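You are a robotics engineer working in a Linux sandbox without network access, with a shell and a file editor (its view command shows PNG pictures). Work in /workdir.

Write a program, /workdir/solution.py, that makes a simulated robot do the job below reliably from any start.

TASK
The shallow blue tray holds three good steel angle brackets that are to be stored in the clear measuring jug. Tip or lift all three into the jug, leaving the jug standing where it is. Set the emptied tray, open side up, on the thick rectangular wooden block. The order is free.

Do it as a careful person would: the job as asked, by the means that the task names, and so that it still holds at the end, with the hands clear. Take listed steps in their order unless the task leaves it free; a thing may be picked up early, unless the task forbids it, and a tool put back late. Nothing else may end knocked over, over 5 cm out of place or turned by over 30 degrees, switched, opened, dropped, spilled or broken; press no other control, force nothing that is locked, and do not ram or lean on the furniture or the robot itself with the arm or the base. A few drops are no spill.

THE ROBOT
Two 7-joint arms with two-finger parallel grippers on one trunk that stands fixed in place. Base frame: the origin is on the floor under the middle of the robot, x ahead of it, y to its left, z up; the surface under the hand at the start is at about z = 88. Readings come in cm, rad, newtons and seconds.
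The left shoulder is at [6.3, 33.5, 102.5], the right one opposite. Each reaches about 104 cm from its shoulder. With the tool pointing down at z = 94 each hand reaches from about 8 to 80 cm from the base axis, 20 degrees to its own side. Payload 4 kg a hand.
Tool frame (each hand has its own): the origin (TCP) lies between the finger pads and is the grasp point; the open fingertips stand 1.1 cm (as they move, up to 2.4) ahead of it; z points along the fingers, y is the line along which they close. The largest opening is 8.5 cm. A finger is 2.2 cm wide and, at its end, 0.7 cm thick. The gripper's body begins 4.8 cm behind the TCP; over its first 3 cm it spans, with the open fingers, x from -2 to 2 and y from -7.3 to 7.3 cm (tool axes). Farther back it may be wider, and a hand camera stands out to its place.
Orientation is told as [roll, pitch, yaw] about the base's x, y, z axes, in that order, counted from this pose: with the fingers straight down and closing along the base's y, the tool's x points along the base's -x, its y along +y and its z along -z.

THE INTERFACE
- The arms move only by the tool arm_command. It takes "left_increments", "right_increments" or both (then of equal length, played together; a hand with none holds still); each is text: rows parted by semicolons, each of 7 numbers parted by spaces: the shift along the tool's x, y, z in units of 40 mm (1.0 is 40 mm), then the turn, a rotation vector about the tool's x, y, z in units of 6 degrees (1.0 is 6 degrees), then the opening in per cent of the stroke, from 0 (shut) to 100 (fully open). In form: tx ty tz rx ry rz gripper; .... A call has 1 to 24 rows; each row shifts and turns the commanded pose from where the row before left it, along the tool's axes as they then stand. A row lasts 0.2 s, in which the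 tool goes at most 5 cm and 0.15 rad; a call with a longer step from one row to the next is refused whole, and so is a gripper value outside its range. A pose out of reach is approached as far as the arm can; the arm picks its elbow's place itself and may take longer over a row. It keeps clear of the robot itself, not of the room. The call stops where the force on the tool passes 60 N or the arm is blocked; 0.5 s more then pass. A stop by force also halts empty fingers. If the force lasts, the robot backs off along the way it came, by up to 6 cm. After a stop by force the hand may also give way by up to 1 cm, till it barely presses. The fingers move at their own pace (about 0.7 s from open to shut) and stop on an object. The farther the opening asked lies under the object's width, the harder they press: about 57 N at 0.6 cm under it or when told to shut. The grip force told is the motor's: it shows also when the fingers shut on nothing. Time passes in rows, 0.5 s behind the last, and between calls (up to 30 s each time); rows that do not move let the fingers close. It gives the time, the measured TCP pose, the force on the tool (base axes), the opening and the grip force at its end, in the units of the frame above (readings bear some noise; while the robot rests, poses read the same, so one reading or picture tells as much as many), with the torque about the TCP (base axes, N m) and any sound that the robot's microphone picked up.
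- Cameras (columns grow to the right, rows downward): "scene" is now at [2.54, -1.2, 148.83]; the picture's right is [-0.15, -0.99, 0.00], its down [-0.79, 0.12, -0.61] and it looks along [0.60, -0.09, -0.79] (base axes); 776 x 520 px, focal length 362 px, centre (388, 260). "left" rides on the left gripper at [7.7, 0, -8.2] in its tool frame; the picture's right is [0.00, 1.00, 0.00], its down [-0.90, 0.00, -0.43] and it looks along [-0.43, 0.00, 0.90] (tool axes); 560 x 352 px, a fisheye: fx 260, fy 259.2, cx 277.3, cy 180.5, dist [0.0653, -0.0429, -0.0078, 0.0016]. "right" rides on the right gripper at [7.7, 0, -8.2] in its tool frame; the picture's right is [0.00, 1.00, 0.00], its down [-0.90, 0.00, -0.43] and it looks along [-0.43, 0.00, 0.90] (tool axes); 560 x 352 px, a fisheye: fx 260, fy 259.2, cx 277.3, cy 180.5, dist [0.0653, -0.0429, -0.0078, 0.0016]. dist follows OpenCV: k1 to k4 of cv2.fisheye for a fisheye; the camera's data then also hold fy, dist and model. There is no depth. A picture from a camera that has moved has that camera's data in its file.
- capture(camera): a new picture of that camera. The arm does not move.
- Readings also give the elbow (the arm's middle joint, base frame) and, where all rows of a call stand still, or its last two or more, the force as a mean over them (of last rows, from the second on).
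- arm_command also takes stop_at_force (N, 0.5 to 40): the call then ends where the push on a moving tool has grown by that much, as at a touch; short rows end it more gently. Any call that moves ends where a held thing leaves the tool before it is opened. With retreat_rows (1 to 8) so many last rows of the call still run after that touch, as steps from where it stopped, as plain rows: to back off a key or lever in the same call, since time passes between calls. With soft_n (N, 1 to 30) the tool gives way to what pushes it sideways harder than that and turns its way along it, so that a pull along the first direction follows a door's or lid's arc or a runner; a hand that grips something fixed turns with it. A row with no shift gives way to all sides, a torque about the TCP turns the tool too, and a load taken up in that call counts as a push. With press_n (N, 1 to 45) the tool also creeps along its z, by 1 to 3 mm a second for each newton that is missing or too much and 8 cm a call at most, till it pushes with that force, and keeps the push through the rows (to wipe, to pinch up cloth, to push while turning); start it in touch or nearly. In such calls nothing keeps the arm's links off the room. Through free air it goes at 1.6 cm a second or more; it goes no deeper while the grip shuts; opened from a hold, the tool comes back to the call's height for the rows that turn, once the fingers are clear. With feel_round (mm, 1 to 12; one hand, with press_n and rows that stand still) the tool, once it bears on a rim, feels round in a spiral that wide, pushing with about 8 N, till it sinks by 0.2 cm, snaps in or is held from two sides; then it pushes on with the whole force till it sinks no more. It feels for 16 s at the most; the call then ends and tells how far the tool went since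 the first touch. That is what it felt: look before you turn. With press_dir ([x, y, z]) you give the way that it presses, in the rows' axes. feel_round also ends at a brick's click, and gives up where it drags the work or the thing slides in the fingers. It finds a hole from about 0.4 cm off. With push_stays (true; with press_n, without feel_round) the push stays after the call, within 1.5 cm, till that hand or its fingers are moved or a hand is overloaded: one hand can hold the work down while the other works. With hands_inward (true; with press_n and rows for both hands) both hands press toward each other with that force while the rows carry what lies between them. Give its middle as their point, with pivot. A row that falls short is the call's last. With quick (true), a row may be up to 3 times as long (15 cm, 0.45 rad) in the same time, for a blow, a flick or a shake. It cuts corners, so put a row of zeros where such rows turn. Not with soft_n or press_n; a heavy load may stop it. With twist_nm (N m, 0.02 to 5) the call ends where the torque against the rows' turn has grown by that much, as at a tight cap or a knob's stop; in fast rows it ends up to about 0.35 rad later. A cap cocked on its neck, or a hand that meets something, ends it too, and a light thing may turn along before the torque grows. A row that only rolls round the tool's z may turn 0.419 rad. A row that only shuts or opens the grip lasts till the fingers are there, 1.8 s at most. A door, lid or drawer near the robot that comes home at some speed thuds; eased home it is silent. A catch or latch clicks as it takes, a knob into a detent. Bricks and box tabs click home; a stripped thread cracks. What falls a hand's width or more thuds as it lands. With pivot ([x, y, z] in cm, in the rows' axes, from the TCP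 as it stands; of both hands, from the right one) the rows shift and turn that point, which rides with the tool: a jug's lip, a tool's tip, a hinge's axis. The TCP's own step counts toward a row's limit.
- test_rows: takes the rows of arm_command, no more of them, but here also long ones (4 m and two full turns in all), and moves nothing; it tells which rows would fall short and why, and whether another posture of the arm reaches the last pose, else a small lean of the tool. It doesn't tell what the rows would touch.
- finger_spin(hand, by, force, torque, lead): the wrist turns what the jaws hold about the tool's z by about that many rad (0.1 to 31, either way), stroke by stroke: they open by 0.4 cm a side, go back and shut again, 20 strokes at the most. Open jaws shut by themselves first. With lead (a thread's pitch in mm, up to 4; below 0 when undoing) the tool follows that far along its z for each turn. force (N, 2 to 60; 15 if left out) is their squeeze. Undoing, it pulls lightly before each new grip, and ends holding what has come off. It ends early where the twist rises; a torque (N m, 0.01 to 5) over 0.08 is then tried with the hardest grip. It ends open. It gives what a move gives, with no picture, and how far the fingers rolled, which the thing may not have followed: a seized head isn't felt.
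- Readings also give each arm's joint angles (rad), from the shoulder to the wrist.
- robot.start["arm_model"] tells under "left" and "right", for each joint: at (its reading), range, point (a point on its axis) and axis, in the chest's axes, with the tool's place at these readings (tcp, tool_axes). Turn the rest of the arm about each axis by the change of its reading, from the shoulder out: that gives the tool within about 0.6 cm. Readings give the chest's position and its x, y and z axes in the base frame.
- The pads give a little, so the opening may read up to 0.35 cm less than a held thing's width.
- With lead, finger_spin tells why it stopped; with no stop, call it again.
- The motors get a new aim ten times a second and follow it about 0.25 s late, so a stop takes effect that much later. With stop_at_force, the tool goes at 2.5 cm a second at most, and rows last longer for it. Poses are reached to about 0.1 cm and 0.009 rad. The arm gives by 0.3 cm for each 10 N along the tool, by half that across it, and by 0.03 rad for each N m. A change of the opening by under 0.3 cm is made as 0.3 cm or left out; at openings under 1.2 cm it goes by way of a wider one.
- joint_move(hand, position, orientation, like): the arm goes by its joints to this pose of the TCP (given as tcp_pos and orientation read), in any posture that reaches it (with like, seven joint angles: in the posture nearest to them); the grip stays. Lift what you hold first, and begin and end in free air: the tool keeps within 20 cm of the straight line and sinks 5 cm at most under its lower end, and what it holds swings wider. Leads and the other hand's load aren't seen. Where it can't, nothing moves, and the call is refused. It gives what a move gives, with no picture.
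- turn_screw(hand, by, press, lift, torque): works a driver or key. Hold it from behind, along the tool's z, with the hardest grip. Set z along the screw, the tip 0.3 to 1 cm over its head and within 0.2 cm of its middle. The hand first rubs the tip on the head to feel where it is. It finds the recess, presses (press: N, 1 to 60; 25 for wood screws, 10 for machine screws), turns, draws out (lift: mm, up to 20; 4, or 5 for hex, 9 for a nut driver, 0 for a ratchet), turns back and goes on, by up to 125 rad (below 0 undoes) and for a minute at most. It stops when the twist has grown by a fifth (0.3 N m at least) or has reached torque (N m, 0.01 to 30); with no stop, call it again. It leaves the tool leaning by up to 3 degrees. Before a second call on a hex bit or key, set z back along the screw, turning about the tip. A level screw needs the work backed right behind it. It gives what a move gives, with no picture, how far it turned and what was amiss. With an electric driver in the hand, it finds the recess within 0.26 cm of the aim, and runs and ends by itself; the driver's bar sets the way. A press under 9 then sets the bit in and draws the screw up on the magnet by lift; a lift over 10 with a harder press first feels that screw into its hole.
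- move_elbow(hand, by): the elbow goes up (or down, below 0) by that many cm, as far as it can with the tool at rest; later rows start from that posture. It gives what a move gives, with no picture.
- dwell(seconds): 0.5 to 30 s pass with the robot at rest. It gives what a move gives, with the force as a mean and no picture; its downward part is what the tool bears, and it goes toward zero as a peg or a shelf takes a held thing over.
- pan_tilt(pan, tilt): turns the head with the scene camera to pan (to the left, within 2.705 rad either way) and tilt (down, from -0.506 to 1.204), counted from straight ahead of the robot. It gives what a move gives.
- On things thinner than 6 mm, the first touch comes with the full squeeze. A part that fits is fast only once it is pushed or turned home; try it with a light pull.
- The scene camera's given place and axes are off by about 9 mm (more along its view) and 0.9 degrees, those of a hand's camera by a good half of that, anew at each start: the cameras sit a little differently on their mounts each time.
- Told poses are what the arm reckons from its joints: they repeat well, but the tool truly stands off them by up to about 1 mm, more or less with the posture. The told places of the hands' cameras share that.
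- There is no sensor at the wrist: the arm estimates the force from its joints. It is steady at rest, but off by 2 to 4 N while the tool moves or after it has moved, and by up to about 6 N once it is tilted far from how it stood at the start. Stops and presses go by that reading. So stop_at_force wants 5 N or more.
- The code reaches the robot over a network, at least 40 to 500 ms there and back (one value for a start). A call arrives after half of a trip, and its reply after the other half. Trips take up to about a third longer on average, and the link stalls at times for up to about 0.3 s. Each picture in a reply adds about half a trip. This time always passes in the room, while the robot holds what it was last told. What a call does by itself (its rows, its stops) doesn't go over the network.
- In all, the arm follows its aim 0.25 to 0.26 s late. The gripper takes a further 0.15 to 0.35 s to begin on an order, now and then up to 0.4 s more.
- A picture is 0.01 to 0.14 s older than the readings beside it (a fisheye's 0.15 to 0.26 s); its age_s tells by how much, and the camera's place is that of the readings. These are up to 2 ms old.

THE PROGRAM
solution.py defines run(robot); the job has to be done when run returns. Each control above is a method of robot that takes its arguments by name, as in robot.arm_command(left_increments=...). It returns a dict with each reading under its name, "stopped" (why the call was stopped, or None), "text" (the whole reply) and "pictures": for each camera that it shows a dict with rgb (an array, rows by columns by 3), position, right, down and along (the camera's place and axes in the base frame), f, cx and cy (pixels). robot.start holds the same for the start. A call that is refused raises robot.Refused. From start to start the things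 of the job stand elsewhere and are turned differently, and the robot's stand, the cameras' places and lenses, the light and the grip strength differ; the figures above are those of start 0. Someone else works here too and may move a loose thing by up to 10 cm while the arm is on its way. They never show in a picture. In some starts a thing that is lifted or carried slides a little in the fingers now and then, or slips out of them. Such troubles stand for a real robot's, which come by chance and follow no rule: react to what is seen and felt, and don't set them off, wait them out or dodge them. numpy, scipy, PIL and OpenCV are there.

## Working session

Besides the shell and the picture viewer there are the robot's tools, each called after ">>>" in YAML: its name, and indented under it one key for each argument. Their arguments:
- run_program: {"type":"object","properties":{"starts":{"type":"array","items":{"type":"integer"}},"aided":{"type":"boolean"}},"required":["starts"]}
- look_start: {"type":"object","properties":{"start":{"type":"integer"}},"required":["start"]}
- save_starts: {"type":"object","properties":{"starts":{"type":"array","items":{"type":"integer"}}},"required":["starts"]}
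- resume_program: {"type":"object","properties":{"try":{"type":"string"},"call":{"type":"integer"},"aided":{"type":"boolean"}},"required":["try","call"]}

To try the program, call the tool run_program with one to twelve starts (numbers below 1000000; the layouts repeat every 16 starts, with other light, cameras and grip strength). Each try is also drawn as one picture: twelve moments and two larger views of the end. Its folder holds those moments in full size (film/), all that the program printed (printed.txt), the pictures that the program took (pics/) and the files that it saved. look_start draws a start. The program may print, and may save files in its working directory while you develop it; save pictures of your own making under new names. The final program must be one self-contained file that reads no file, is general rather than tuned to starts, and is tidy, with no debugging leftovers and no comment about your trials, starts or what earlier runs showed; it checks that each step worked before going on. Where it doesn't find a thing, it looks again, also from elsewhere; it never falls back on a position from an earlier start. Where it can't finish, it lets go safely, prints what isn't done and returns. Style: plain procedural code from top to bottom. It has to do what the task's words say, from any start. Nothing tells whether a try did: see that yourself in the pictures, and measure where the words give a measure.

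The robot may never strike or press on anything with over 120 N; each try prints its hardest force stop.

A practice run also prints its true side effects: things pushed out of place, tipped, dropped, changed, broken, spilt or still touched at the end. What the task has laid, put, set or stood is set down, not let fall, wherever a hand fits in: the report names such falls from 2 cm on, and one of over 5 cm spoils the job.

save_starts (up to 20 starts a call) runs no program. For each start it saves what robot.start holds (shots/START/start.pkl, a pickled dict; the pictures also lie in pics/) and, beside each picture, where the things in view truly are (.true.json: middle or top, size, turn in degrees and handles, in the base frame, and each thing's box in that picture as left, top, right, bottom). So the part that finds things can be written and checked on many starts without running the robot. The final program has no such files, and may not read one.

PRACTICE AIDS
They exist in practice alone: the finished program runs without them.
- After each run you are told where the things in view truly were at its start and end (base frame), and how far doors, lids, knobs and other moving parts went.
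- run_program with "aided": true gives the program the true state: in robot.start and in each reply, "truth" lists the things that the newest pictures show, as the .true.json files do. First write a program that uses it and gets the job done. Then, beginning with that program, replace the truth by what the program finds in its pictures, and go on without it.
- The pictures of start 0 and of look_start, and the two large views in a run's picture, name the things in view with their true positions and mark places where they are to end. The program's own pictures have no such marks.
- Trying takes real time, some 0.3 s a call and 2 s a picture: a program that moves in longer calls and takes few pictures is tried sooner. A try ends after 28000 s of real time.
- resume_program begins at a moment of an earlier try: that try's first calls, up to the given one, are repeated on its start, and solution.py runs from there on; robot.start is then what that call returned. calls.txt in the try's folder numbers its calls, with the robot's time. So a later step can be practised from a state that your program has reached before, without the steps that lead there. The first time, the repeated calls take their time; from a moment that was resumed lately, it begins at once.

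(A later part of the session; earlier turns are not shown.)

```bash
cd /workdir/dev; cat p5_plan.py
```

```text
# ---------------------------------------------------------------- room for the hand

def jug_distance(jug, points):
    at, height = local(jug, points), RIM_Z - BENCH
    aside = np.linalg.norm(at[..., :2], axis=-1) - np.interp(at[..., 2], [0, height], [FOOT_R, RIM_R])
    return np.min([np.hypot(aside, np.maximum(at[..., 2] - height, 0)) - 0.15,
                   box_distance(at - [8.2, 0, 8.3], [2.2, 1.5, 5.4]),
                   box_distance(at - [-6.5, 0, 13.0], [0.6, 1.2, 1.5])], axis=0)


def tray_distance(tray, points):
    at = local(tray, points)
    hollow = box_distance(at - [0, 0, 20 - TRAY[2] + TRAY_WALL], np.r_[TRAY[:2] - TRAY_WALL, 20])
    return np.maximum(box_distance(at, TRAY), -hollow)


def bracket_distance(bracket, points):
    return np.min([box_distance(local(bracket, points) - middle, half) for middle, half in LEGS], axis=0)


def swept(poses, balls):
    """The balls' middles at each of the poses."""
    return np.array([place(tool_frame(pose), balls[:, :3]) for pose in poses])


def room(job, points, radii, brackets=()):
    """The least distance from balls to the jug, the block, the wall and these brackets."""
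    distances = [jug_distance(job["jug"], points), box_distance(local(job["block"], points), BLOCK),
                 job["wall"] - points[..., 0]] + [bracket_distance(bracket, points) for bracket in brackets]
    return (np.min(distances, axis=0) - radii).min()


def at_ease(job, hand, pose):
    return SPINS[0] <= spin(hand, pose) <= SPINS[1] and strain(hand, pose) < 0.5 and shelf_room(job, pose) > 2


# ---------------------------------------------------------------- how to take hold

# Where a bracket is gripped, along which of its axes the fingers close, how thick it is there, and the openings.
GRIPS = [((0.4, 0, FOLD), 2, SHEET, (2.2, 1.4)), ((FOLD, 0, 0.4), 0, SHEET, (2.2, 1.4)),
         ((-1.0, 0, -1.0), 1, 3.0, (4.8, 4.0)), ((0.2, 0, FOLD), 1, 3.0, (4.8, 4.0)), ((FOLD, 0, 0.2), 1, 3.0, (4.8, 4.0))]
LEANS = [np.zeros(2)] + [lean * way for lean in (0.15, 0.3, 0.45, 0.6, 0.8) for way in WAYS[::3]]


def bracket_grasps(job, bracket, others):
    """The ways for the left hand to take a bracket without touching anything else, each with its merit."""
    grasps = []
    for (point, axis, width, openings), lean, sign, depth in itertools.product(GRIPS, LEANS, (1, -1), (0.6, -0.1)):
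        along, closing = tool_axes(np.r_[0, 0, 0, 0, lean])[:, 2], sign * bracket[1][:, axis]
        skew = abs(along @ closing)
        if skew > 0.32:
            continue
        closing = unit(closing - along * (along @ closing))
        pose = make_pose("left", place(bracket, point) - (TIP - depth) * along,
                         np.c_[np.cross(closing, along), closing, along])
        if not at_ease(job, "left", pose):
            continue
        for opening in openings:
            balls = hand_balls(opening)
            points = swept([backed(pose, distance) for distance in (0, 0.7, 1.5, 3, 6)], balls)
            own = (bracket_distance(bracket, points) - balls[:, 3]).min()
            free = min(room(job, points, balls[:, 3], others), (tray_distance(job["tray"], points) - balls[:, 3]).min())
            if min(own, free, (points[..., 2] - balls[:, 3]).min() - BENCH - 0.2) < 0.05:
                continue
            tried = sum(np.linalg.norm((pose - other) / [1, 1, 1, 0.5, 0.25, 0.25]) < 1 for other in job["tried"])
            merit = (2.5 * min(free, 0.7) + 1.5 * min(own, 0.7) + 0.5 * depth - np.linalg.norm(lean) - 2.5 * skew
                     - 0.6 * (width > 1) - 0.08 * abs(spin("left", pose) - 1.5) - 0.4 * max(strain("left", pose), 0)
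                     - 1.5 * tried)
            grasps.append({"merit": merit, "pose": pose, "opening": opening, "width": width, "bracket": bracket})
    return grasps


def choose_grasp(job, brackets):
    """The best grasp on any of the brackets that the arm can get to, with the way down to it."""
    grasps = []
    for one in brackets:
        if max((grasp["merit"] for grasp in grasps), default=0) < 2.8:
            grasps += bracket_grasps(job, one, [other for other in brackets if other is not one])
    for grasp in sorted(grasps, key=lambda grasp: -grasp["merit"])[:25]:
        balls, near = hand_balls(grasp["opening"]), backed(grasp["pose"], 6)
        for start in (near, backed(near, 10)):
            way = [raised(job, "left", start), near, grasp["pose"]]
            clear = room(job, swept(np.linspace(way[0], near, 8), balls), balls[:, 3]) > 0.5
            if clear and in_reach(job, "left", way):
                return dict(grasp, way=way)
    raise Trouble("no way found to take a bracket")


def way_into_jug(job, grasp):
    """A pose over the jug and one in its mouth, for the bracket as it sits in the fingers."""
    load = place(relative(tool_frame(grasp["pose"]), grasp["bracket"]), OUTLINE)
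    middle = (load.min(0) + load.max(0)) / 2 * [0.7, 0.7, 1]
    balls = np.vstack([hand_balls(grasp["width"] + 1.2), np.c_[load, np.full(len(load), 0.2)]])
    shifts = np.array([(x, y, 0) for x in (-1.2, 0, 1.2) for y in (-1.2, 0, 1.2)])
    ways = []
    for turn, depth in itertools.product(np.arange(0.4, 5.9, 0.45), (1.5, 3.0, 4.5)):
        way = np.array([easy_pose(job, "left", np.r_[job["jug"][0][:2], RIM_Z + up], turn, middle) for up in (5.5, -depth)])
        points = swept(np.linspace(*way, 8), balls) + shifts[:, None, None]
        rooms = (jug_distance(job["jug"], points) - balls[:, 3]).min((1, 2))
        merit = 3 * min(rooms.max(), 1.4) + 0.25 * depth - 0.15 * abs(turn - spin("left", pose_now(job, "left")))
        ways.append((merit - 2 * np.linalg.norm(way[0, 4:]), way + np.r_[shifts[rooms.argmax()], 0, 0, 0]))
    for _, way in sorted(ways, key=lambda one: -one[0])[:12]:
        if in_reach(job, "left", way):
            return way
    raise Trouble("no way found into the jug")


def carry_poses(tray, hold, goal, turn, near_spin):
    """The right hand's poses that lift the tray, turn it level on its way and end 2 cm over its goal."""
    lifted = np.r_[tray[0][:2], max(goal[2] + 2, tray[0][2])]
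    upright = Rotation.from_matrix(turned(yaw_of(tray[1])) @ tray[1].T).as_rotvec()
    frames = [(tray[0] + (lifted - tray[0]) * s, Rotation.from_rotvec(upright * s).as_matrix() @ tray[1]) for s in (0, 1)]
    count = int(max(np.linalg.norm(goal - lifted) / 1.6, abs(turn) / 0.05, 3))
    for s in (1 - np.cos(np.linspace(0, np.pi, count + 1)[1:])) / 2:
        yaw = yaw_of(tray[1]) + turn * np.clip((s - 0.05) / 0.8, 0, 1)
        frames.append((lifted + (goal + 2 * UP - lifted) * s, turned(yaw)))
    poses = []
    for frame in frames:
        poses.append(make_pose("right", *compose(frame, hold), near_spin))
        near_spin = spin("right", poses[-1])
    return poses


def tray_goal(job):
    """The tray's middle when it stands on the block, drawn from the wall if it would come near it."""
    goal = np.r_[job["block"][0][:2], BENCH + 2 * BLOCK[2] + TRAY[2]]
    goal[0] -= np.clip(place((goal, job["block"][1]), corners(TRAY))[:, 0].max() + 1.5 - job["wall"], 0, 1.5)
    return goal


def choose_tray_grasp(job):
    """Which wall the right hand pinches and how the tray is turned, so that both ends of the way have room."""
    tray, goal, balls, plans = job["tray"], tray_goal(job), hand_balls(2.0), []
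    rim = np.array([(x, y, 0) for x in np.linspace(-1, 1, 9) for y in (-1, 0, 1)]) * TRAY
    least = wrap(yaw_of(job["block"][1]) - yaw_of(tray[1]), -np.pi / 2, np.pi)
    for out, lean, sign, turn in itertools.product(np.array([(1, 0, 0), (-1, 0, 0), (0, 1, 0), (0, -1, 0)]),
                                                   np.arange(-6, 7) * 0.12, (1, -1), (least, least - np.copysign(np.pi, least))):
        along = np.sin(lean) * np.cross(UP, out) - np.cos(lean) * UP
        tips = out * (TRAY - TRAY_WALL / 2) + UP * (TRAY_WALL + 0.25 - TRAY[2] + 1.1 * abs(np.sin(lean))) + (along - along * UP)
        hold = tips - TIP * along, np.c_[np.cross(sign * out, along), sign * out, along]
        ends = [make_pose("right", *compose(frame, hold)) for frame in (tray, (goal + 2 * UP, turned(yaw_of(tray[1]) + turn)))]
        if not all(at_ease(job, "right", pose) for pose in ends):
            continue
        poses = carry_poses(tray, hold, goal, turn, np.pi)[::2]
        if not all(at_ease(job, "right", pose) for pose in poses):
            continue
        points = swept([backed(poses[0], distance) for distance in (4, 8, 14)] + poses, balls)
        load = np.array([place(tool_frame(pose), local(hold, rim)) for pose in poses[1:]])
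        free = min(room(job, points, balls[:, 3]), jug_distance(job["jug"], load).min())
        beyond = max(goal[1] - 8 - (points[-1, :, 1] - balls[:, 3]).min(), 0)
        tried = sum(np.linalg.norm((poses[0] - other) / [2, 2, 2, 0.5, 0.3, 0.3]) < 1 for other in job["tried"])
        merit = (min(free, 2.0) - 1.5 * abs(lean) - 0.9 * abs(out[0]) - 0.3 * abs(turn) - 0.2 * beyond - 1.5 * tried
                 - 0.05 * abs(spin("right", poses[0]) - 2) - max(strain("right", ends[1]), 0))
        if free > 0.4:
            plans.append((merit, poses, turn))
    for _, poses, turn in sorted(plans, key=lambda one: -one[0])[:20]:
        way = [raised(job, "right", backed(poses[0], 10)), backed(poses[0], 6), poses[0]]
        if in_reach(job, "right", way + poses[1::len(poses) // 8 + 1] + poses[-1:]):
            return way, turn
    raise Trouble("no way found to carry the tray onto the block")
```

```bash
cd /workdir/dev; cat p6_main.py
```

```text
# ---------------------------------------------------------------- looking

HEAD_POSES = [(0.0, 0.85), (0.35, 0.8), (-0.35, 0.8), (0.0, 1.05)]
LOOKS = [(0.5, 0.4), (1.8, 0.25), (3.1, 0.35)]      # a hand's spin, and how far ahead of the camera the thing lies
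ON_BENCH = np.array([5, 5, 0.03, 0.002, 0.002, 0.5])   # how far a tray may be from a guess: place and turn
ANYHOW = np.array([5, 5, 2.5, 0.15, 0.15, 0.5])
MOUNT_ERROR = np.array([0.45, 0.45, 0.7, 0.009, 0.009, 0.009])
CLEAR_BRACKET, CLEAR_JUG, CLEAR_BLOCK, CLEAR_TRAY = 0.4, 0.5, 0.62, 0.7    # the least scores that count as found
CLEAR_FROM_HEAD = {"tray": 0.7, "block": 0.75, "jug": 0.35}


def look(job, camera):
    view = as_view(job["robot"].capture(camera=camera)["pictures"][camera], job["mount"][camera])
    if camera not in job["gains"]:
        job["gains"][camera] = white_balance(view)
    rgb = balanced(view["rgb"], job["gains"][camera])
    return dict(view, rgb=rgb, free=unhidden(rgb, camera != "scene"))


def look_at(job, hand, point, turn, ahead=0.3, distance=27.0):
    """Bring a hand's camera over a point, with the whole hand higher than the jug, and take a picture."""
    balls, way = hand_balls(STROKE), np.array([-np.sin(ahead), 0, np.cos(ahead)])
    for length in np.arange(distance, 50, 1.5):
        pose = easy_pose(job, hand, point, turn, CAMERA + length * way)
        if (swept([pose], balls)[..., 2] - balls[:, 3]).min() > RIM_Z + 3.5:
            break
    if job["opening"][hand] > 0:
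        job["opening"][hand] = STROKE
    if move(job, hand, [pose], 22.0) not in (None, FELL_SHORT):
        raise Trouble("%s hand: %s" % (hand, job["reading"]["stopped"]))
    return look(job, hand)


def look_round(job, hand, point):
    """Three pictures of a point from different sides, beginning with the nearer end of the hand's turn."""
    looks = LOOKS if spin(hand, pose_now(job, hand)) < LOOKS[1][0] else LOOKS[::-1]
    return [look_at(job, hand, point, turn, ahead) for turn, ahead in looks]


def park(job, hand):
    """Take a hand out of the head camera's view, with its elbow up."""
    pose = np.array([36, 52 * SIDE[hand], 123, SIDE[hand] * 1.1, 0, 0])
    if np.linalg.norm(pose_now(job, hand) - pose) < 0.5:
        return
    must_move(job, hand, [np.r_[(pose_now(job, hand)[:2] + pose[:2]) / 2 - [5, 0], pose[2:]], pose], 22.0)
    if job["reading"][hand + "_joint angles"][1] < 0:
        job["reading"] = job["robot"].joint_move(hand=hand, position=pose[:3].tolist(), orientation=[0, 0, pose[3]],
                                                 like=[-0.3, 0.1, 0.25, 1.25, 0, 1.8, 2.5])


def head_views(job):
    """Pictures from the head, turned one way after another, with both hands out of its view."""
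    for hand in SIDE:
        park(job, hand)
    for pan, tilt in HEAD_POSES:
        job["reading"] = job["robot"].pan_tilt(pan=pan, tilt=tilt)
        yield look(job, "scene")


def jug_chances(job, view, places):
    """Where the jug may stand, seen from the head: in the left hand's reach, on wood that looks paled."""
    top = top_view(view, places.mean((0, 1)), 52, 0.25, BENCH + 0.4)
    bare = cv2.blur(np.clip((warmth(top) - 0.7) / 0.2, 0, 1), (29, 29))
    allowed = (np.abs(job["wall"] - BENCH_DEPTH / 2 - places[..., 0]) < BENCH_DEPTH / 2 - 3) & (places[..., 1] > -22)
    for seen_empty in job["no jug"]:
        allowed &= np.linalg.norm(places - seen_empty, axis=-1) > 8
    return allowed * (1 - 0.7 * sample(bare, (places - top["origin"]) / top["cell"]))


def survey(job, thing, at_hand=()):
    """Find a thing from the head: in the pictures at hand, else in new ones. Returns the picture that shows it."""
    for view in itertools.chain(at_hand, head_views(job)):
        middle = at_height(view, [view["cx"], view["cy"]], BENCH)
        if thing == "tray":
            score, frame, _ = find_tray([view], BENCH + TRAY[2], ON_BENCH, 1.5 * MOUNT_ERROR)
        elif thing == "block":
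            score, frame = find_block([view], middle, 45, 0.25)
        else:
            score, axis = find_jug(view, middle + [0, 15, 0], 45, 0.22, lambda places: jug_chances(job, view, places))
            frame = np.r_[axis, BENCH], np.eye(3)
        note(job, 'survey', thing, score, frame)  #DBG
        if score > CLEAR_FROM_HEAD[thing]:
            job[thing] = frame
            return view
    raise Trouble("the %s is nowhere to be seen" % thing)


def study_tray(job, hand):
    """Measure the tray from three sides, and at the first time how the hand's camera sits; returns the pictures."""
    known = job["mount"][hand].any()
    for attempt in range(4):
        aim = job["tray"][0]
        views = look_round(job, hand, aim)
        score, tray, change = find_tray(views, aim[2], ANYHOW if known else ON_BENCH, MOUNT_ERROR * (not known))
        note(job, 'tray', score, tray, change)  #DBG
        if score > CLEAR_TRAY and np.linalg.norm(tray[0] - aim) < 5:
            job["tray"], job["mount"][hand] = tray, job["mount"][hand] + change
            return [as_view(view, job["mount"][hand]) for view in views]
        score, tray, _ = find_tray(views[-1:], aim[2], ANYHOW)
        if score > CLEAR_TRAY and attempt != 1:
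            job["tray"] = tray
        else:
            survey(job, "tray")
    raise Trouble("the tray could not be measured")


def study_jug(job):
    """Measure the jug from above; returns the picture."""
    job["no jug"] = []
    for _ in range(5):
        for turn in (0.4, 0.4, 1.7):
            aim = job["jug"][0]
            view = look_at(job, "left", np.r_[aim[:2], RIM_Z], turn, 0.3, 22.0)
            score, axis = find_jug(view, aim, 13)
            note(job, 'jug', score, axis)  #DBG
            if score > CLEAR_JUG:
                job["jug"] = np.r_[axis, BENCH], turned(handle_yaw(view, axis))
                if np.linalg.norm(axis - aim[:2]) < 4:
                    return view
        job["no jug"].append(aim[:2])
        survey(job, "jug")
    raise Trouble("the jug could not be measured")


def get_bearings(job):
    """Find the tray, the block, the jug and the wall, and learn how the cameras sit. Returns pictures of the tray."""
    job["at first"] = next(head_views(job))
    view = survey(job, "tray", [job["at first"]])
    job["wall"] = find_wall(view, job["tray"]) - 2
    views = study_tray(job, "left")
    score, _, change = fit_tray([view], job["tray"], np.zeros(6), 1.5 * MOUNT_ERROR)
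    if score > CLEAR_TRAY and np.all(np.abs(change) < 5 * MOUNT_ERROR):
        job["mount"]["scene"] = change
        job["wall"] = find_wall(as_view(view, change), job["tray"])
    job["at first"] = as_view(job["at first"], job["mount"]["scene"])
    survey(job, "block", [job["at first"]])
    survey(job, "jug", [job["at first"]])
    job["jug before"] = study_jug(job)
    note(job, 'wall', job["wall"], score, change)  #DBG
    return views


def first_doubt(job, frame):
    """False for a thing that a poor close view has put in doubt before and that was then found at the same place."""
    before, job["doubted"] = job["doubted"], frame[0]
    return np.linalg.norm(before - frame[0]) > 0.6


# ---------------------------------------------------------------- letting go

def holding(job, hand):
    return job["opening"][hand] == 0 and job["reading"][hand + "_width"] > 0.1


def let_go(job, hand):
    """Take what the hand holds back along the way it came and set it down; then open the fingers and rise clear."""
    if holding(job, hand):
        nearest = np.linalg.norm(np.array(job["trail"]) - pose_now(job, hand), axis=1).argmin()
        move(job, hand, job["trail"][max(nearest, 1):0:-1], 10.0)
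        move(job, hand, job["trail"][:1], stop_at_force=6)
    if job["opening"][hand] == 0:
        set_grip(job, hand, job["reading"][hand + "_width"] + 1.3)
    if pose_now(job, hand)[2] < TRAVEL_Z - 4:
        clear = backed(pose_now(job, hand), 5)
        move(job, hand, [clear, raised(job, hand, clear)], 12.0)


# ---------------------------------------------------------------- brackets into the jug

def loose_brackets(job, views, middle, reach, floor=BENCH + TRAY_WALL / 2):
    """The brackets that clearly show near a place and are not in the jug."""
    found = find_brackets(views, middle, reach, floor)
    note(job, 'brackets', found[:4])  #DBG
    return [frame for score, frame in found if score > CLEAR_BRACKET
            and np.linalg.norm(local(job["jug"], place(frame, OUTLINE))[:, :2].mean(0)) > FOOT_R]


def search_bench(job):
    """Look for a fallen bracket: where the head sees a change, then round the jug and the tray."""
    places = changed_places(job, next(head_views(job)))
    note(job, 'changed', places)  #DBG
    places += [job["jug"][0][:2] + 10 * way for way in WAYS[::12]]
    places += [job["tray"][0][:2] + 21 * way for way in WAYS[::8]]
    for at in places:
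        at = np.r_[min(at[0], job["wall"] - 5), at[1], BENCH + 1]
        try:
            views = look_round(job, "left", at)
        except Trouble:
            continue
        for floor in BENCH + np.array([0, 1.6, 2 * BLOCK[2], 7]):
            brackets = loose_brackets(job, views, at, 10, floor)
            if brackets:
                return brackets
    return []


def still_there(job, bracket):
    """Whether the hand's camera shows the bracket where it was found."""
    top = steel_layers(look(job, "left"), bracket[0], 9)
    score, seen = polished([top], bracket, place(bracket, OUTLINE)[:, 2].min() - 0.1)
    shift = np.linalg.norm((place(seen, OUTLINE) - place(bracket, OUTLINE))[:, :2], axis=1).mean()
    note(job, 'still', score, shift)  #DBG
    return score > CLEAR_BRACKET and shift < 0.7


def take_bracket(job, grasp):
    above, near, pose = grasp["way"]
    job["opening"]["left"] = grasp["opening"]
    must_move(job, "left", [above, near])
    if not still_there(job, grasp["bracket"]) and first_doubt(job, grasp["bracket"]):
        raise Trouble("the bracket is no longer where it was seen")
    job["tried"].append(pose)
    job["trail"] = [pose, near, above]
    must_move(job, "left", [pose], stop_at_force=8)
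    width = set_grip(job, "left", 0)
    note(job, 'grip', width, grasp["merit"], grasp["opening"], pose)  #DBG
    if not grasp["width"] * 0.5 < width < grasp["width"] + 0.5:
        set_grip(job, "left", max(grasp["opening"], width + 1))
        raise Trouble("the fingers did not close on the bracket")


def jug_in_place(job):
    """Whether the hand's camera shows the jug where it was measured."""
    score, axis = find_jug(look(job, "left"), job["jug"][0], 12)
    note(job, 'in place', score, axis - job["jug"][0][:2])  #DBG
    return np.linalg.norm(axis - job["jug"][0][:2]) < 0.9 or not first_doubt(job, job["jug"])


def carry_to_jug(job, grasp):
    """Carry the bracket over the jug, lower it into the mouth and let it go there."""
    must_move(job, "left", job["trail"][1:], 10.0)
    for _ in range(4):
        over, inside = way_into_jug(job, grasp)
        must_move(job, "left", [over], 14.0)
        if jug_in_place(job):
            blocked = move(job, "left", [inside], stop_at_force=6)
            if not holding(job, "left") or not blocked and jug_in_place(job):
                set_grip(job, "left", grasp["width"] + 1.2)
                must_move(job, "left", [over], 12.0)
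                return
            must_move(job, "left", [over], 12.0)
        if not holding(job, "left"):
            raise Trouble("the bracket has slipped out")
        job["jug before"] = study_jug(job)
    raise Trouble("the bracket could not be lowered into the jug")


def store_brackets(job, views):
    """Lift brackets into the jug till the tray is empty and none is missing. Returns whether the tray is empty."""
    for _ in range(14):
        brackets = loose_brackets(job, views, job["tray"][0], 13)
        brackets = brackets or (search_bench(job) if job["put in"] < 3 else [])
        if not brackets:
            return True
        reached = None
        try:
            grasp = choose_grasp(job, brackets)
            take_bracket(job, grasp)
            reached = "fallen in"
            carry_to_jug(job, grasp)
            reached = "put in"
        except Trouble as trouble:
            print("trying again:", trouble)
            let_go(job, "left")
        if reached:
            before, job["jug before"] = job["jug before"], study_jug(job)
            change = changed_area(before, job["jug before"], job["jug"][0])
            note(job, 'jug change', change)  #DBG
            job[reached] += change > 1.5
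        views = study_tray(job, "left")
    return not loose_brackets(job, views, job["tray"][0], 13)


# ---------------------------------------------------------------- the tray onto the block

def study_block(job):
    """Measure the block from above, and from more sides where the tray hides a part of it."""
    for attempt in range(3):
        aim = job["block"][0]
        if attempt or np.linalg.norm((job["tray"][0] - aim)[:2]) < 18:
            views = look_round(job, "right", aim)
        else:
            views = [look_at(job, "right", aim, 0.5)]
        score, block = find_block(views, aim, 12)
        note(job, 'block', score, block)  #DBG
        if score > CLEAR_BLOCK and np.linalg.norm(block[0] - aim) < 3:
            job["block"] = block
            return
        if score > CLEAR_BLOCK:
            job["block"] = block
        else:
            survey(job, "block")
    raise Trouble("the block could not be measured")


def tray_is_on_block(job):
    """Whether the tray, as last measured, stands level on the middle of the block's top."""
    offset = job["tray"][0] - tray_goal(job)
    return np.linalg.norm(offset[:2]) < 2.0 and abs(offset[2]) < 0.9 and tilt_of(job["tray"][1]) < 0.09


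def tray_in_hand(job, hold):
    """Look at the lifted tray; returns the picture, and how the hand holds the tray now."""
    view, hand = look(job, "right"), measured_frame(job["reading"], "right")
    expected = compose(hand, relative(hold, (np.zeros(3), np.eye(3))))
    score, tray, _ = fit_tray([view], expected, [1, 1, 0.5, 0.08, 0.08, 0.03])
    note(job, 'in hand', score, relative(expected, tray))  #DBG
    return view, relative(tray if score > CLEAR_TRAY else expected, hand)


def take_tray(job, way):
    """Pinch the tray's wall; returns how the hand holds it."""
    job["opening"]["right"] = 2.0
    must_move(job, "right", way[:2])
    score, tray, _ = fit_tray([look(job, "right")], job["tray"], ANYHOW * [1, 1, 0.05, 0.05, 0.05, 1])
    note(job, 'tray still', score, relative(job["tray"], tray))  #DBG
    if score < CLEAR_TRAY or np.abs(place(tray, corners(TRAY)) - place(job["tray"], corners(TRAY))).max() > 0.7:
        raise Trouble("the tray is no longer where it was seen")
    job["tried"].append(way[2])
    move(job, "right", way[2:], stop_at_force=8)
    if np.linalg.norm(pose_now(job, "right")[:3] - way[2][:3]) > 0.6:
        raise Trouble("the fingers did not get down on the tray's wall")
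    if not 0.15 < set_grip(job, "right", 0) < 0.6:
        set_grip(job, "right", 2.0)
        raise Trouble("the fingers did not close on the tray's wall")
    return relative(job["tray"], measured_frame(job["reading"], "right"))


def carry_to_block(job, hold, turn):
    """Carry the tray low over the block, see that the block is still under it and set it down."""
    goal, axes = tray_goal(job), turned(yaw_of(job["tray"][1]) + turn)
    job["trail"] = carry_poses(job["tray"], hold, goal, turn, spin("right", pose_now(job, "right")))
    must_move(job, "right", job["trail"][1:], 9.0)
    view, hold = tray_in_hand(job, hold)
    note(job, 'block match', block_match([view], job["block"]))  #DBG
    if block_match([view], job["block"]) < 0.4 and first_doubt(job, job["block"]):
        raise Trouble("the block is no longer where it was seen")
    over, down = (make_pose("right", *compose((goal + up * UP, axes), hold), spin("right", job["trail"][-1]))
                  for up in (2, -1.2))
    must_move(job, "right", [over], 7.0)
    touch = move(job, "right", [down], stop_at_force=6)
    note(job, 'set down', pose_now(job, "right")[:3] - down[:3])  #DBG
    if touch in (None, FELL_SHORT):
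        raise Trouble("the tray did not come to bear on the block")
    set_grip(job, "right", 1.6)
    let_go(job, "right")


def set_tray_on_block(job):
    """Move the tray till it is seen to stand on the block."""
    job["tried"] = []
    survey(job, "block")
    study_tray(job, "right")
    for _ in range(8):
        study_block(job)
        if tray_is_on_block(job):
            return True
        try:
            way, turn = choose_tray_grasp(job)
            carry_to_block(job, take_tray(job, way), turn)
            job["tray"] = tray_goal(job), job["block"][1]
        except Trouble as trouble:
            print("trying again:", trouble)
            let_go(job, "right")
            job["tray"] = np.r_[pose_now(job, "right")[:2], BENCH + 2], job["tray"][1]
        views = study_tray(job, "right")
        if tray_is_on_block(job) and block_match(views, job["block"]) > 0.58:
            return True
    return False


# ---------------------------------------------------------------- the job

def run(robot):
    job = {"robot": robot, "reading": robot.start, "opening": dict.fromkeys(SIDE, STROKE), "wall": np.inf,
           "mount": dict.fromkeys(("left", "right", "scene"), np.zeros(6)),
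           "put in": 0, "fallen in": 0, "gains": {}, "tried": [], "no jug": [], "doubted": np.zeros(3)}
    tray_set = False
    try:
        tray_set = store_brackets(job, get_bearings(job)) and set_tray_on_block(job)
    except (Trouble, robot.Refused) as trouble:
        print("giving up:", trouble)
    for hand in SIDE:
        try:
            let_go(job, hand)
            park(job, hand)
        except (Trouble, robot.Refused) as trouble:
            print("the %s hand could not be taken aside: %s" % (hand, trouble))
    stored = job["put in"] + job["fallen in"]
    if stored < 3:
        print("not done: only %d of the 3 brackets were seen to arrive in the jug" % stored)
    if not tray_set:
        print("not done: the tray was not seen to stand on the block")
    if stored >= 3 and tray_set:
        print("done: the brackets are in the jug and the tray stands on the block")
```

```bash
cd /workdir/dev; cat p2_camera.py p3_things.py
```

```text
# ---------------------------------------------------------------- pictures

def as_view(picture, mount):
    """A picture with its camera's frame, corrected by the error of the camera's mount."""
    told = np.array(picture["position"]), np.array([picture[key] for key in ("right", "down", "along")]).T
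    return dict(picture, mount=mount, frame=(place(told, mount[:3]), told[1] @ Rotation.from_rotvec(mount[3:]).as_matrix()))


def lens_factor(view, angle):
    return np.polyval(list(view["dist"])[::-1] + [1], angle ** 2)


def project(view, points):
    x, y, z = np.moveaxis(local(view["frame"], points), -1, 0)
    if view.get("model") == "fisheye":
        aside = np.hypot(x, y) + 1e-9
        angle = np.arctan2(aside, z)
        scale = np.where(angle < 1.1, angle * lens_factor(view, angle) / aside, 1e3)
    else:
        scale = 1 / np.maximum(z, 1e-3)
    return np.stack([view["cx"] + view["f"] * x * scale, view["cy"] + view.get("fy", view["f"]) * y * scale], -1)


def rays(view, pixels):
    flat = (np.asarray(pixels, float) - [view["cx"], view["cy"]]) / [view["f"], view.get("fy", view["f"])]
    aside = np.linalg.norm(flat, axis=-1, keepdims=True)
    angle = np.arctan(aside)
    if view.get("model") == "fisheye":
        for _ in range(8):
            angle = np.minimum(aside / lens_factor(view, angle), 1.3)
    return np.concatenate([unit(flat) * np.sin(angle), np.cos(angle)], -1) @ view["frame"][1].T


def at_height(view, pixels, z):
    eye, way = view["frame"][0], rays(view, pixels)
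    return eye + way * (z - eye[2]) / np.minimum(way[..., 2:], -1e-3)


def top_view(view, middle, reach, cell=0.1, z=BENCH):
    """The picture laid onto a level plane; rows run along x, columns along y."""
    origin, steps = np.asarray(middle[:2]) - reach, np.arange(0, 2 * reach, cell)
    pixels = project(view, np.stack(np.broadcast_arrays(origin[0] + steps[:, None], origin[1] + steps, z), -1))
    pixels = pixels.astype(np.float32)
    rgb = cv2.remap(view["rgb"], pixels, None, cv2.INTER_CUBIC).astype(np.float32)
    seen = cv2.remap(view["free"].astype(np.uint8), pixels, None, cv2.INTER_NEAREST)
    seen = ndimage.minimum_filter(seen, 7).astype(np.float32)
    return {"rgb": rgb, "seen": seen, "origin": origin, "cell": cell, "z": z, "eye": view["frame"][0]}


def cells(top, points):
    """Where points show in a top view."""
    eye = top["eye"]
    onto = eye[:2] + (points[..., :2] - eye[:2]) * ((eye[2] - top["z"]) / (eye[2] - points[..., 2:]))
    return (onto - top["origin"]) / top["cell"]


def sample(image, at, *layer):
    at = np.clip(at + 0.5, 0, image.shape[0] - 1).astype(int)
    return image[(at[..., 0], at[..., 1]) + layer]


def edge_layers(top, faint):
    """For each of 12 directions, how clear an edge runs that way: 0 to 1, and a half at the contrast `faint`."""
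    image = cv2.GaussianBlur(np.log(top["rgb"] + 25), (0, 0), 0.8)
    along_x, along_y = np.gradient(image, axis=(0, 1))
    angles = np.arange(12) * np.pi / 12
    across = np.linalg.norm(along_y[..., None] * np.cos(angles) - along_x[..., None] * np.sin(angles), axis=2)
    clear = np.maximum(across - 1.5 * np.roll(across, 6, -1), 0)
    return (clear / (clear + faint) * top["seen"][..., None]).astype(np.float32)


def direction(run):
    return np.rint(np.arctan2(run[..., 1], run[..., 0]) * 12 / np.pi).astype(int) % 12


def blueness(rgb):
    return (rgb[..., 2] - rgb[..., 0]) / (rgb.sum(-1) + 30.0)


def white_balance(view):
    """Gains for red, green and blue that bring the bench's wood within its usual range of colour."""
    pixels = np.moveaxis(np.indices(view["rgb"].shape[:2])[::-1, ::6, ::6], 0, -1)
    colours = view["rgb"][::6, ::6][np.all(np.abs(at_height(view, pixels, BENCH)[..., :2] - [55, 0]) < [22, 45], -1)]
    colours = colours[colours[:, 1] > max(50, 0.85 * np.median(colours[:, 1]))] + 1.0
    tint = np.median(colours / colours[:, 1:2], axis=0)
    gains = np.clip(tint, [1.24, 1, 0.68], [1.4, 1, 0.8]) / tint
    return gains / np.sqrt(gains.max())


def balanced(rgb, gains):
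    """The picture under these gains; a channel that was burnt out is taken to be the brightest."""
    scaled = rgb * gains
    return np.clip(np.where(rgb > 248, scaled.max(-1, keepdims=True), scaled) + 0.5, 0, 255).astype(np.uint8)


def unhidden(rgb, on_hand):
    """The pixels that show the room: not the black fingers, nor the black beyond a fisheye's circle."""
    free = np.ones(rgb.shape[:2], bool)
    if on_hand:
        soft = cv2.blur(rgb.astype(np.float32), (3, 3))
        dark = ndimage.binary_opening((soft.max(-1) < 48) & (np.abs(blueness(soft) + 0.03) < 0.23), iterations=2)
        labels = ndimage.label(dark)[0]
        at_border = np.isin(labels, np.r_[labels[-3], labels[:, 2], labels[:, -3]])
        free = ~ndimage.maximum_filter(dark & at_border, (9, 25))
    return free


# ---------------------------------------------------------------- the tray

def tray_outline(view):
    """Sub-pixel places where the largest blue patch borders on wood."""
    rgb = cv2.GaussianBlur(view["rgb"].astype(np.float32), (0, 0), 0.8)
    labels, count = ndimage.label(blueness(rgb) > 0.03)
    strong = np.bincount(labels[(blueness(rgb) > 0.13) & (rgb[..., 2] > 45)], minlength=count + 2)[1:]
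    if strong.max() < 300:
        return np.zeros((0, 2))
    chroma = rgb[..., 2] - rgb[..., 0]
    high, low = ndimage.maximum_filter(chroma, 5), ndimage.minimum_filter(chroma, 5)
    slope = np.stack(np.gradient(chroma)[::-1], -1)
    step = ((high + low) / 2 - chroma) / (np.linalg.norm(slope, axis=-1) + 1e-6)
    patch = (labels == 1 + strong.argmax()) & (blueness(rgb) > 0.11)
    border = ndimage.maximum_filter(patch, 9) & (high > 4) & (low < -22) & view["free"]
    rows, columns = np.nonzero(border & (np.abs(step) < 0.5))
    return (np.c_[columns, rows] + unit(slope[rows, columns]) * step[rows, columns, None])[::2]


def outline_error(view, pixels, frame, half):
    """How many pixels each of these lies outside the outline of a box."""
    to_corners = place(frame, corners(half)) - view["frame"][0]
    normals = unit(np.cross(to_corners[:, None], to_corners[None]))[~np.eye(8, dtype=bool)]
    normals = normals[(normals @ to_corners.T).max(1) < 1e-6]
    return view["f"] * (rays(view, pixels) @ normals.T).max(1, initial=-1)


def solve(errors, spread, scales=(12, 8, 5, 3, 2, 1.5, 1, 0.7, 0.7, 0.7)):
    """The change, each part about as large as its spread, that makes the errors small; outliers are left out."""
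    change, spread = np.zeros(len(spread)), np.array(spread, float)
    for scale in scales:
        error = errors(change * spread)
        slopes = np.array([errors((change + 0.01 * one) * spread) - error for one in np.eye(len(spread))]) / 0.01
        weights = 1 / (scale ** 2 + error ** 2) / 2
        change -= np.linalg.solve(slopes * weights @ slopes.T + np.eye(len(spread)), slopes * weights @ error + change)
    return change * spread, errors(change * spread)


def fit_tray(views, guess, tray_spread, mount_spread=np.zeros(6)):
    """How well the tray's outline fits in its worst view, the tray's frame and the change to the camera's mount."""
    outlines = [tray_outline(view) for view in views]
    if min(map(len, outlines)) < 40:
        return 0, guess, np.zeros(6)

    def errors(change):
        return np.concatenate([outline_error(as_view(view, view["mount"] + change[6:]), outline,
                                             nudged(guess, change[:6]), TRAY) for view, outline in zip(views, outlines)])

    change, left = solve(errors, np.r_[tray_spread, mount_spread])
    shares = [np.mean(np.abs(part) < 2.5) for part in np.split(left, np.cumsum([len(one) for one in outlines])[:-1])]
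    return min(shares), nudged(guess, change[:6]), change[6:]


def find_tray(views, z, tray_spread, mount_spread=np.zeros(6)):
    """As fit_tray, for a tray that lies anywhere in the views at about that height."""
    outline = tray_outline(views[-1])
    if len(outline) < 40:
        return 0, None, np.zeros(6)
    middle, _, angle = cv2.minAreaRect(at_height(views[-1], outline, z + 0.5)[:, :2].astype(np.float32))
    fits = [fit_tray(views, (np.r_[middle, z], turned(np.radians(angle + quarter))), tray_spread, mount_spread)
            for quarter in (0, 90)]
    return max(fits, key=lambda fit: fit[0])


# ---------------------------------------------------------------- the jug

WAYS = np.array([(np.cos(a), np.sin(a)) for a in np.arange(48) * np.pi / 24])


def warmth(top):
    """How strong the wood's colour shows, about 1 on the bare bench; the clear jug pales it."""
    warm = -blueness(cv2.GaussianBlur(top["rgb"], (0, 0), 1.0))
    return np.clip(warm / np.percentile(np.r_[warm[(warm > 0.06) & (top["seen"] > 0)], 0.2], 60), 0, 1.5)


def ring(image, radius):
    """The image on a circle of that many cells round each of its cells."""
    return np.array([np.roll(image, -np.rint(radius * way).astype(int), (0, 1)) for way in WAYS])


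def jug_scores(view, middle, reach, cell):
    """For each place, how clearly the jug's rim and its foot show there."""
    gap = 3.2 * cell
    top = top_view(view, middle, reach, cell, RIM_Z)
    inner, on, outer = (ring(warmth(top), (RIM_R + step) / cell) for step in (-gap, 0, gap))
    rim = (np.clip((np.minimum(inner, outer) - on) / 0.07, -0.2, 1) * ring(top["seen"], RIM_R / cell)).mean(0)
    top = top_view(view, middle, reach, cell, BENCH + 0.4)
    inner, outer = (ring(warmth(top), (FOOT_R + step) / cell) for step in (-gap, gap))
    foot = np.clip((outer - inner) / 0.12, -0.5, 1) * (inner > 0.15) * ring(top["seen"], FOOT_R / cell)
    return ndimage.maximum_filter(rim, 2) + 0.6 * ndimage.maximum_filter(foot.mean(0), 4)


def find_jug(view, middle, reach, cell=0.125, chances=lambda places: 1):
    """How clear the best match within reach of a place is, and the jug's axis there."""
    edge = int(7 / cell)
    scores = jug_scores(view, middle, reach + 7, cell)[edge:-edge, edge:-edge]
    places = np.asarray(middle[:2]) - reach + cell * np.moveaxis(np.indices(scores.shape), 0, -1)
    scores *= chances(places)
    return scores.max(), places.reshape(-1, 2)[scores.argmax()]


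def handle_yaw(view, axis):
    """Where the jug's handle points: it shows as a pale bar, and the rim's line bulges opposite it."""
    yaws = np.arange(90) * np.pi / 45
    arc = np.radians([-15, -9, -3, 3, 9, 15])[:, None]
    ways, bulge = np.c_[-np.cos(arc), np.sin(arc), 0 * arc], 1.1 * np.exp(-(arc / 0.33) ** 2)
    groups = [ways * (RIM_R + out + step) for out in (bulge, 0) for step in (-0.4, 0.4, 0)]
    groups += [[(x, y, -1.3) for x in np.linspace(6.6, 9.2, 6)] for y in (-1.7, 1.7, 0)]
    points = np.array([place((np.r_[axis, RIM_Z], turned(yaw)), groups) for yaw in yaws])
    top = top_view(view, axis, 16, 0.1, RIM_Z)
    warm = sample(np.where(top["seen"] > 0, warmth(top), np.nan), cells(top, points)).reshape(90, 3, 3, 6)
    beside = warm[:, :, :2].min(2)
    paler = np.clip((beside - warm[:, :, 2]) / [[0.1], [0.1], [0.25]], 0, 1)
    return yaws[np.nan_to_num((paler - 0.5 * (beside > 0.4)) * [[1], [-1], [1]]).sum((1, 2)).argmax()]


# ---------------------------------------------------------------- the block

def block_layers(view, middle, reach, cell):
    """A top view with its edges and with where the wood is yellower than the bench."""
    top = top_view(view, middle, reach, cell, BENCH + 2 * BLOCK[2])
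    hue, strength, _ = cv2.split(cv2.cvtColor(cv2.GaussianBlur(top["rgb"] / 255, (0, 0), 1.5), cv2.COLOR_RGB2HSV))
    wood = (hue > 12) & (hue < 52) & (strength > 0.17) & (top["seen"] > 0)
    top["seen"] *= ndimage.maximum_filter(blueness(top["rgb"]), 5) < 0.1
    top["yellow"] = np.clip((hue - np.percentile(np.r_[hue[wood], 27], 35) - 0.8) / 1.8, 0, 1) * wood
    top["edges"] = cv2.GaussianBlur(ndimage.maximum_filter(edge_layers(top, 0.03), (3, 3, 1)), (0, 0), 1)
    return top


def block_scores(tops, poses):
    """How well the block matches the top views at each row of x, y and yaw; what the tray hides is left out."""
    edge = np.array([[(part, 1), (part, -1), (1, part), (-1, part)]
                     for part in (-0.92, -0.8, -0.5, -0.17, 0.17, 0.5, 0.8, 0.92)]).reshape(-1, 2)
    out, edge = np.trunc(edge), edge * BLOCK[:2]
    axes = Rotation.from_euler("z", poses[:, 2]).as_matrix().reshape(-1, 3, 3)[:, :2, :2].transpose(0, 2, 1)

    def at(top, points, z=BENCH + 2 * BLOCK[2]):
        flat = poses[:, None, :2] + points @ axes
        return cells(top, np.concatenate([flat, np.full_like(flat[..., :1], z)], -1))

    def mean_seen(top, where, values):
        seen = sample(top["seen"], where)
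        return ((values * seen).sum(1) + 1.5) / (seen.sum(1) + 3)

    total = 0
    for top in tops:
        within, on, beyond = at(top, np.vstack([edge - 0.6 * out, 0.5 * edge])), at(top, edge), at(top, edge + 0.7 * out)
        outside = np.minimum(sample(top["yellow"], beyond), sample(top["yellow"], at(top, edge + 0.7 * out, BENCH)))
        total += 0.6 * mean_seen(top, within, sample(top["yellow"], within)) * (1 - mean_seen(top, beyond, outside))
        total += 0.5 * mean_seen(top, on, sample(top["edges"], on, direction(out[:, ::-1] @ axes)))
    return total / len(tops)


def find_block(views, middle, reach, cell=0.15):
    """How clear the best match within reach of a place is, and the block's frame there."""
    tops = [block_layers(view, middle, reach + 14, cell) for view in views]
    steps = np.arange(-reach, reach, 1.0)
    poses = np.array(list(itertools.product(middle[0] + steps, middle[1] + steps)))
    yellow = np.mean([sample(cv2.blur(top["yellow"] + 0.7 - 0.7 * top["seen"], (int(8 / cell),) * 2), (poses - top["origin"]) / cell)
                      for top in tops], 0)
    poses = poses[np.argsort(-yellow)[:1500]]
    poses = np.c_[np.repeat(poses, 24, 0), np.tile(np.arange(24) * np.pi / 24, len(poses))]
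    chance = np.random.default_rng(0)
    for size in (1, 0.6, 0.4, 0.25, 0.15, 0):
        scores = np.concatenate([block_scores(tops, part) for part in np.array_split(poses, 12)])
        best = poses[np.argsort(-scores)[:30]]
        poses = np.vstack([best, np.repeat(best, 40, 0) + chance.normal(size=(1200, 3)) * size * [0.7, 0.7, 0.07]])
    return scores.max(), (np.r_[best[0, :2], BENCH + BLOCK[2]], turned(best[0, 2]))


def block_match(views, block):
    """How well what shows of the block agrees with this frame."""
    tops = [block_layers(view, block[0], 16, 0.15) for view in views]
    slack = np.array(list(itertools.product(np.linspace(-1, 1, 5), repeat=3))) * [0.6, 0.6, 0.04]
    return block_scores(tops, np.r_[block[0][:2], yaw_of(block[1])] + slack).max()


def find_wall(view, tray):
    """The x at which the bench's wood ends behind the tray."""
    top = top_view(view, tray[0] + [35, 0, 0], 30, 0.25)
    wood = np.mean(warmth(top) * top["seen"] > 0.45, axis=1) > 0.5
    return top["origin"][0] + 0.25 * np.max(np.nonzero(wood)[0], initial=0)
```

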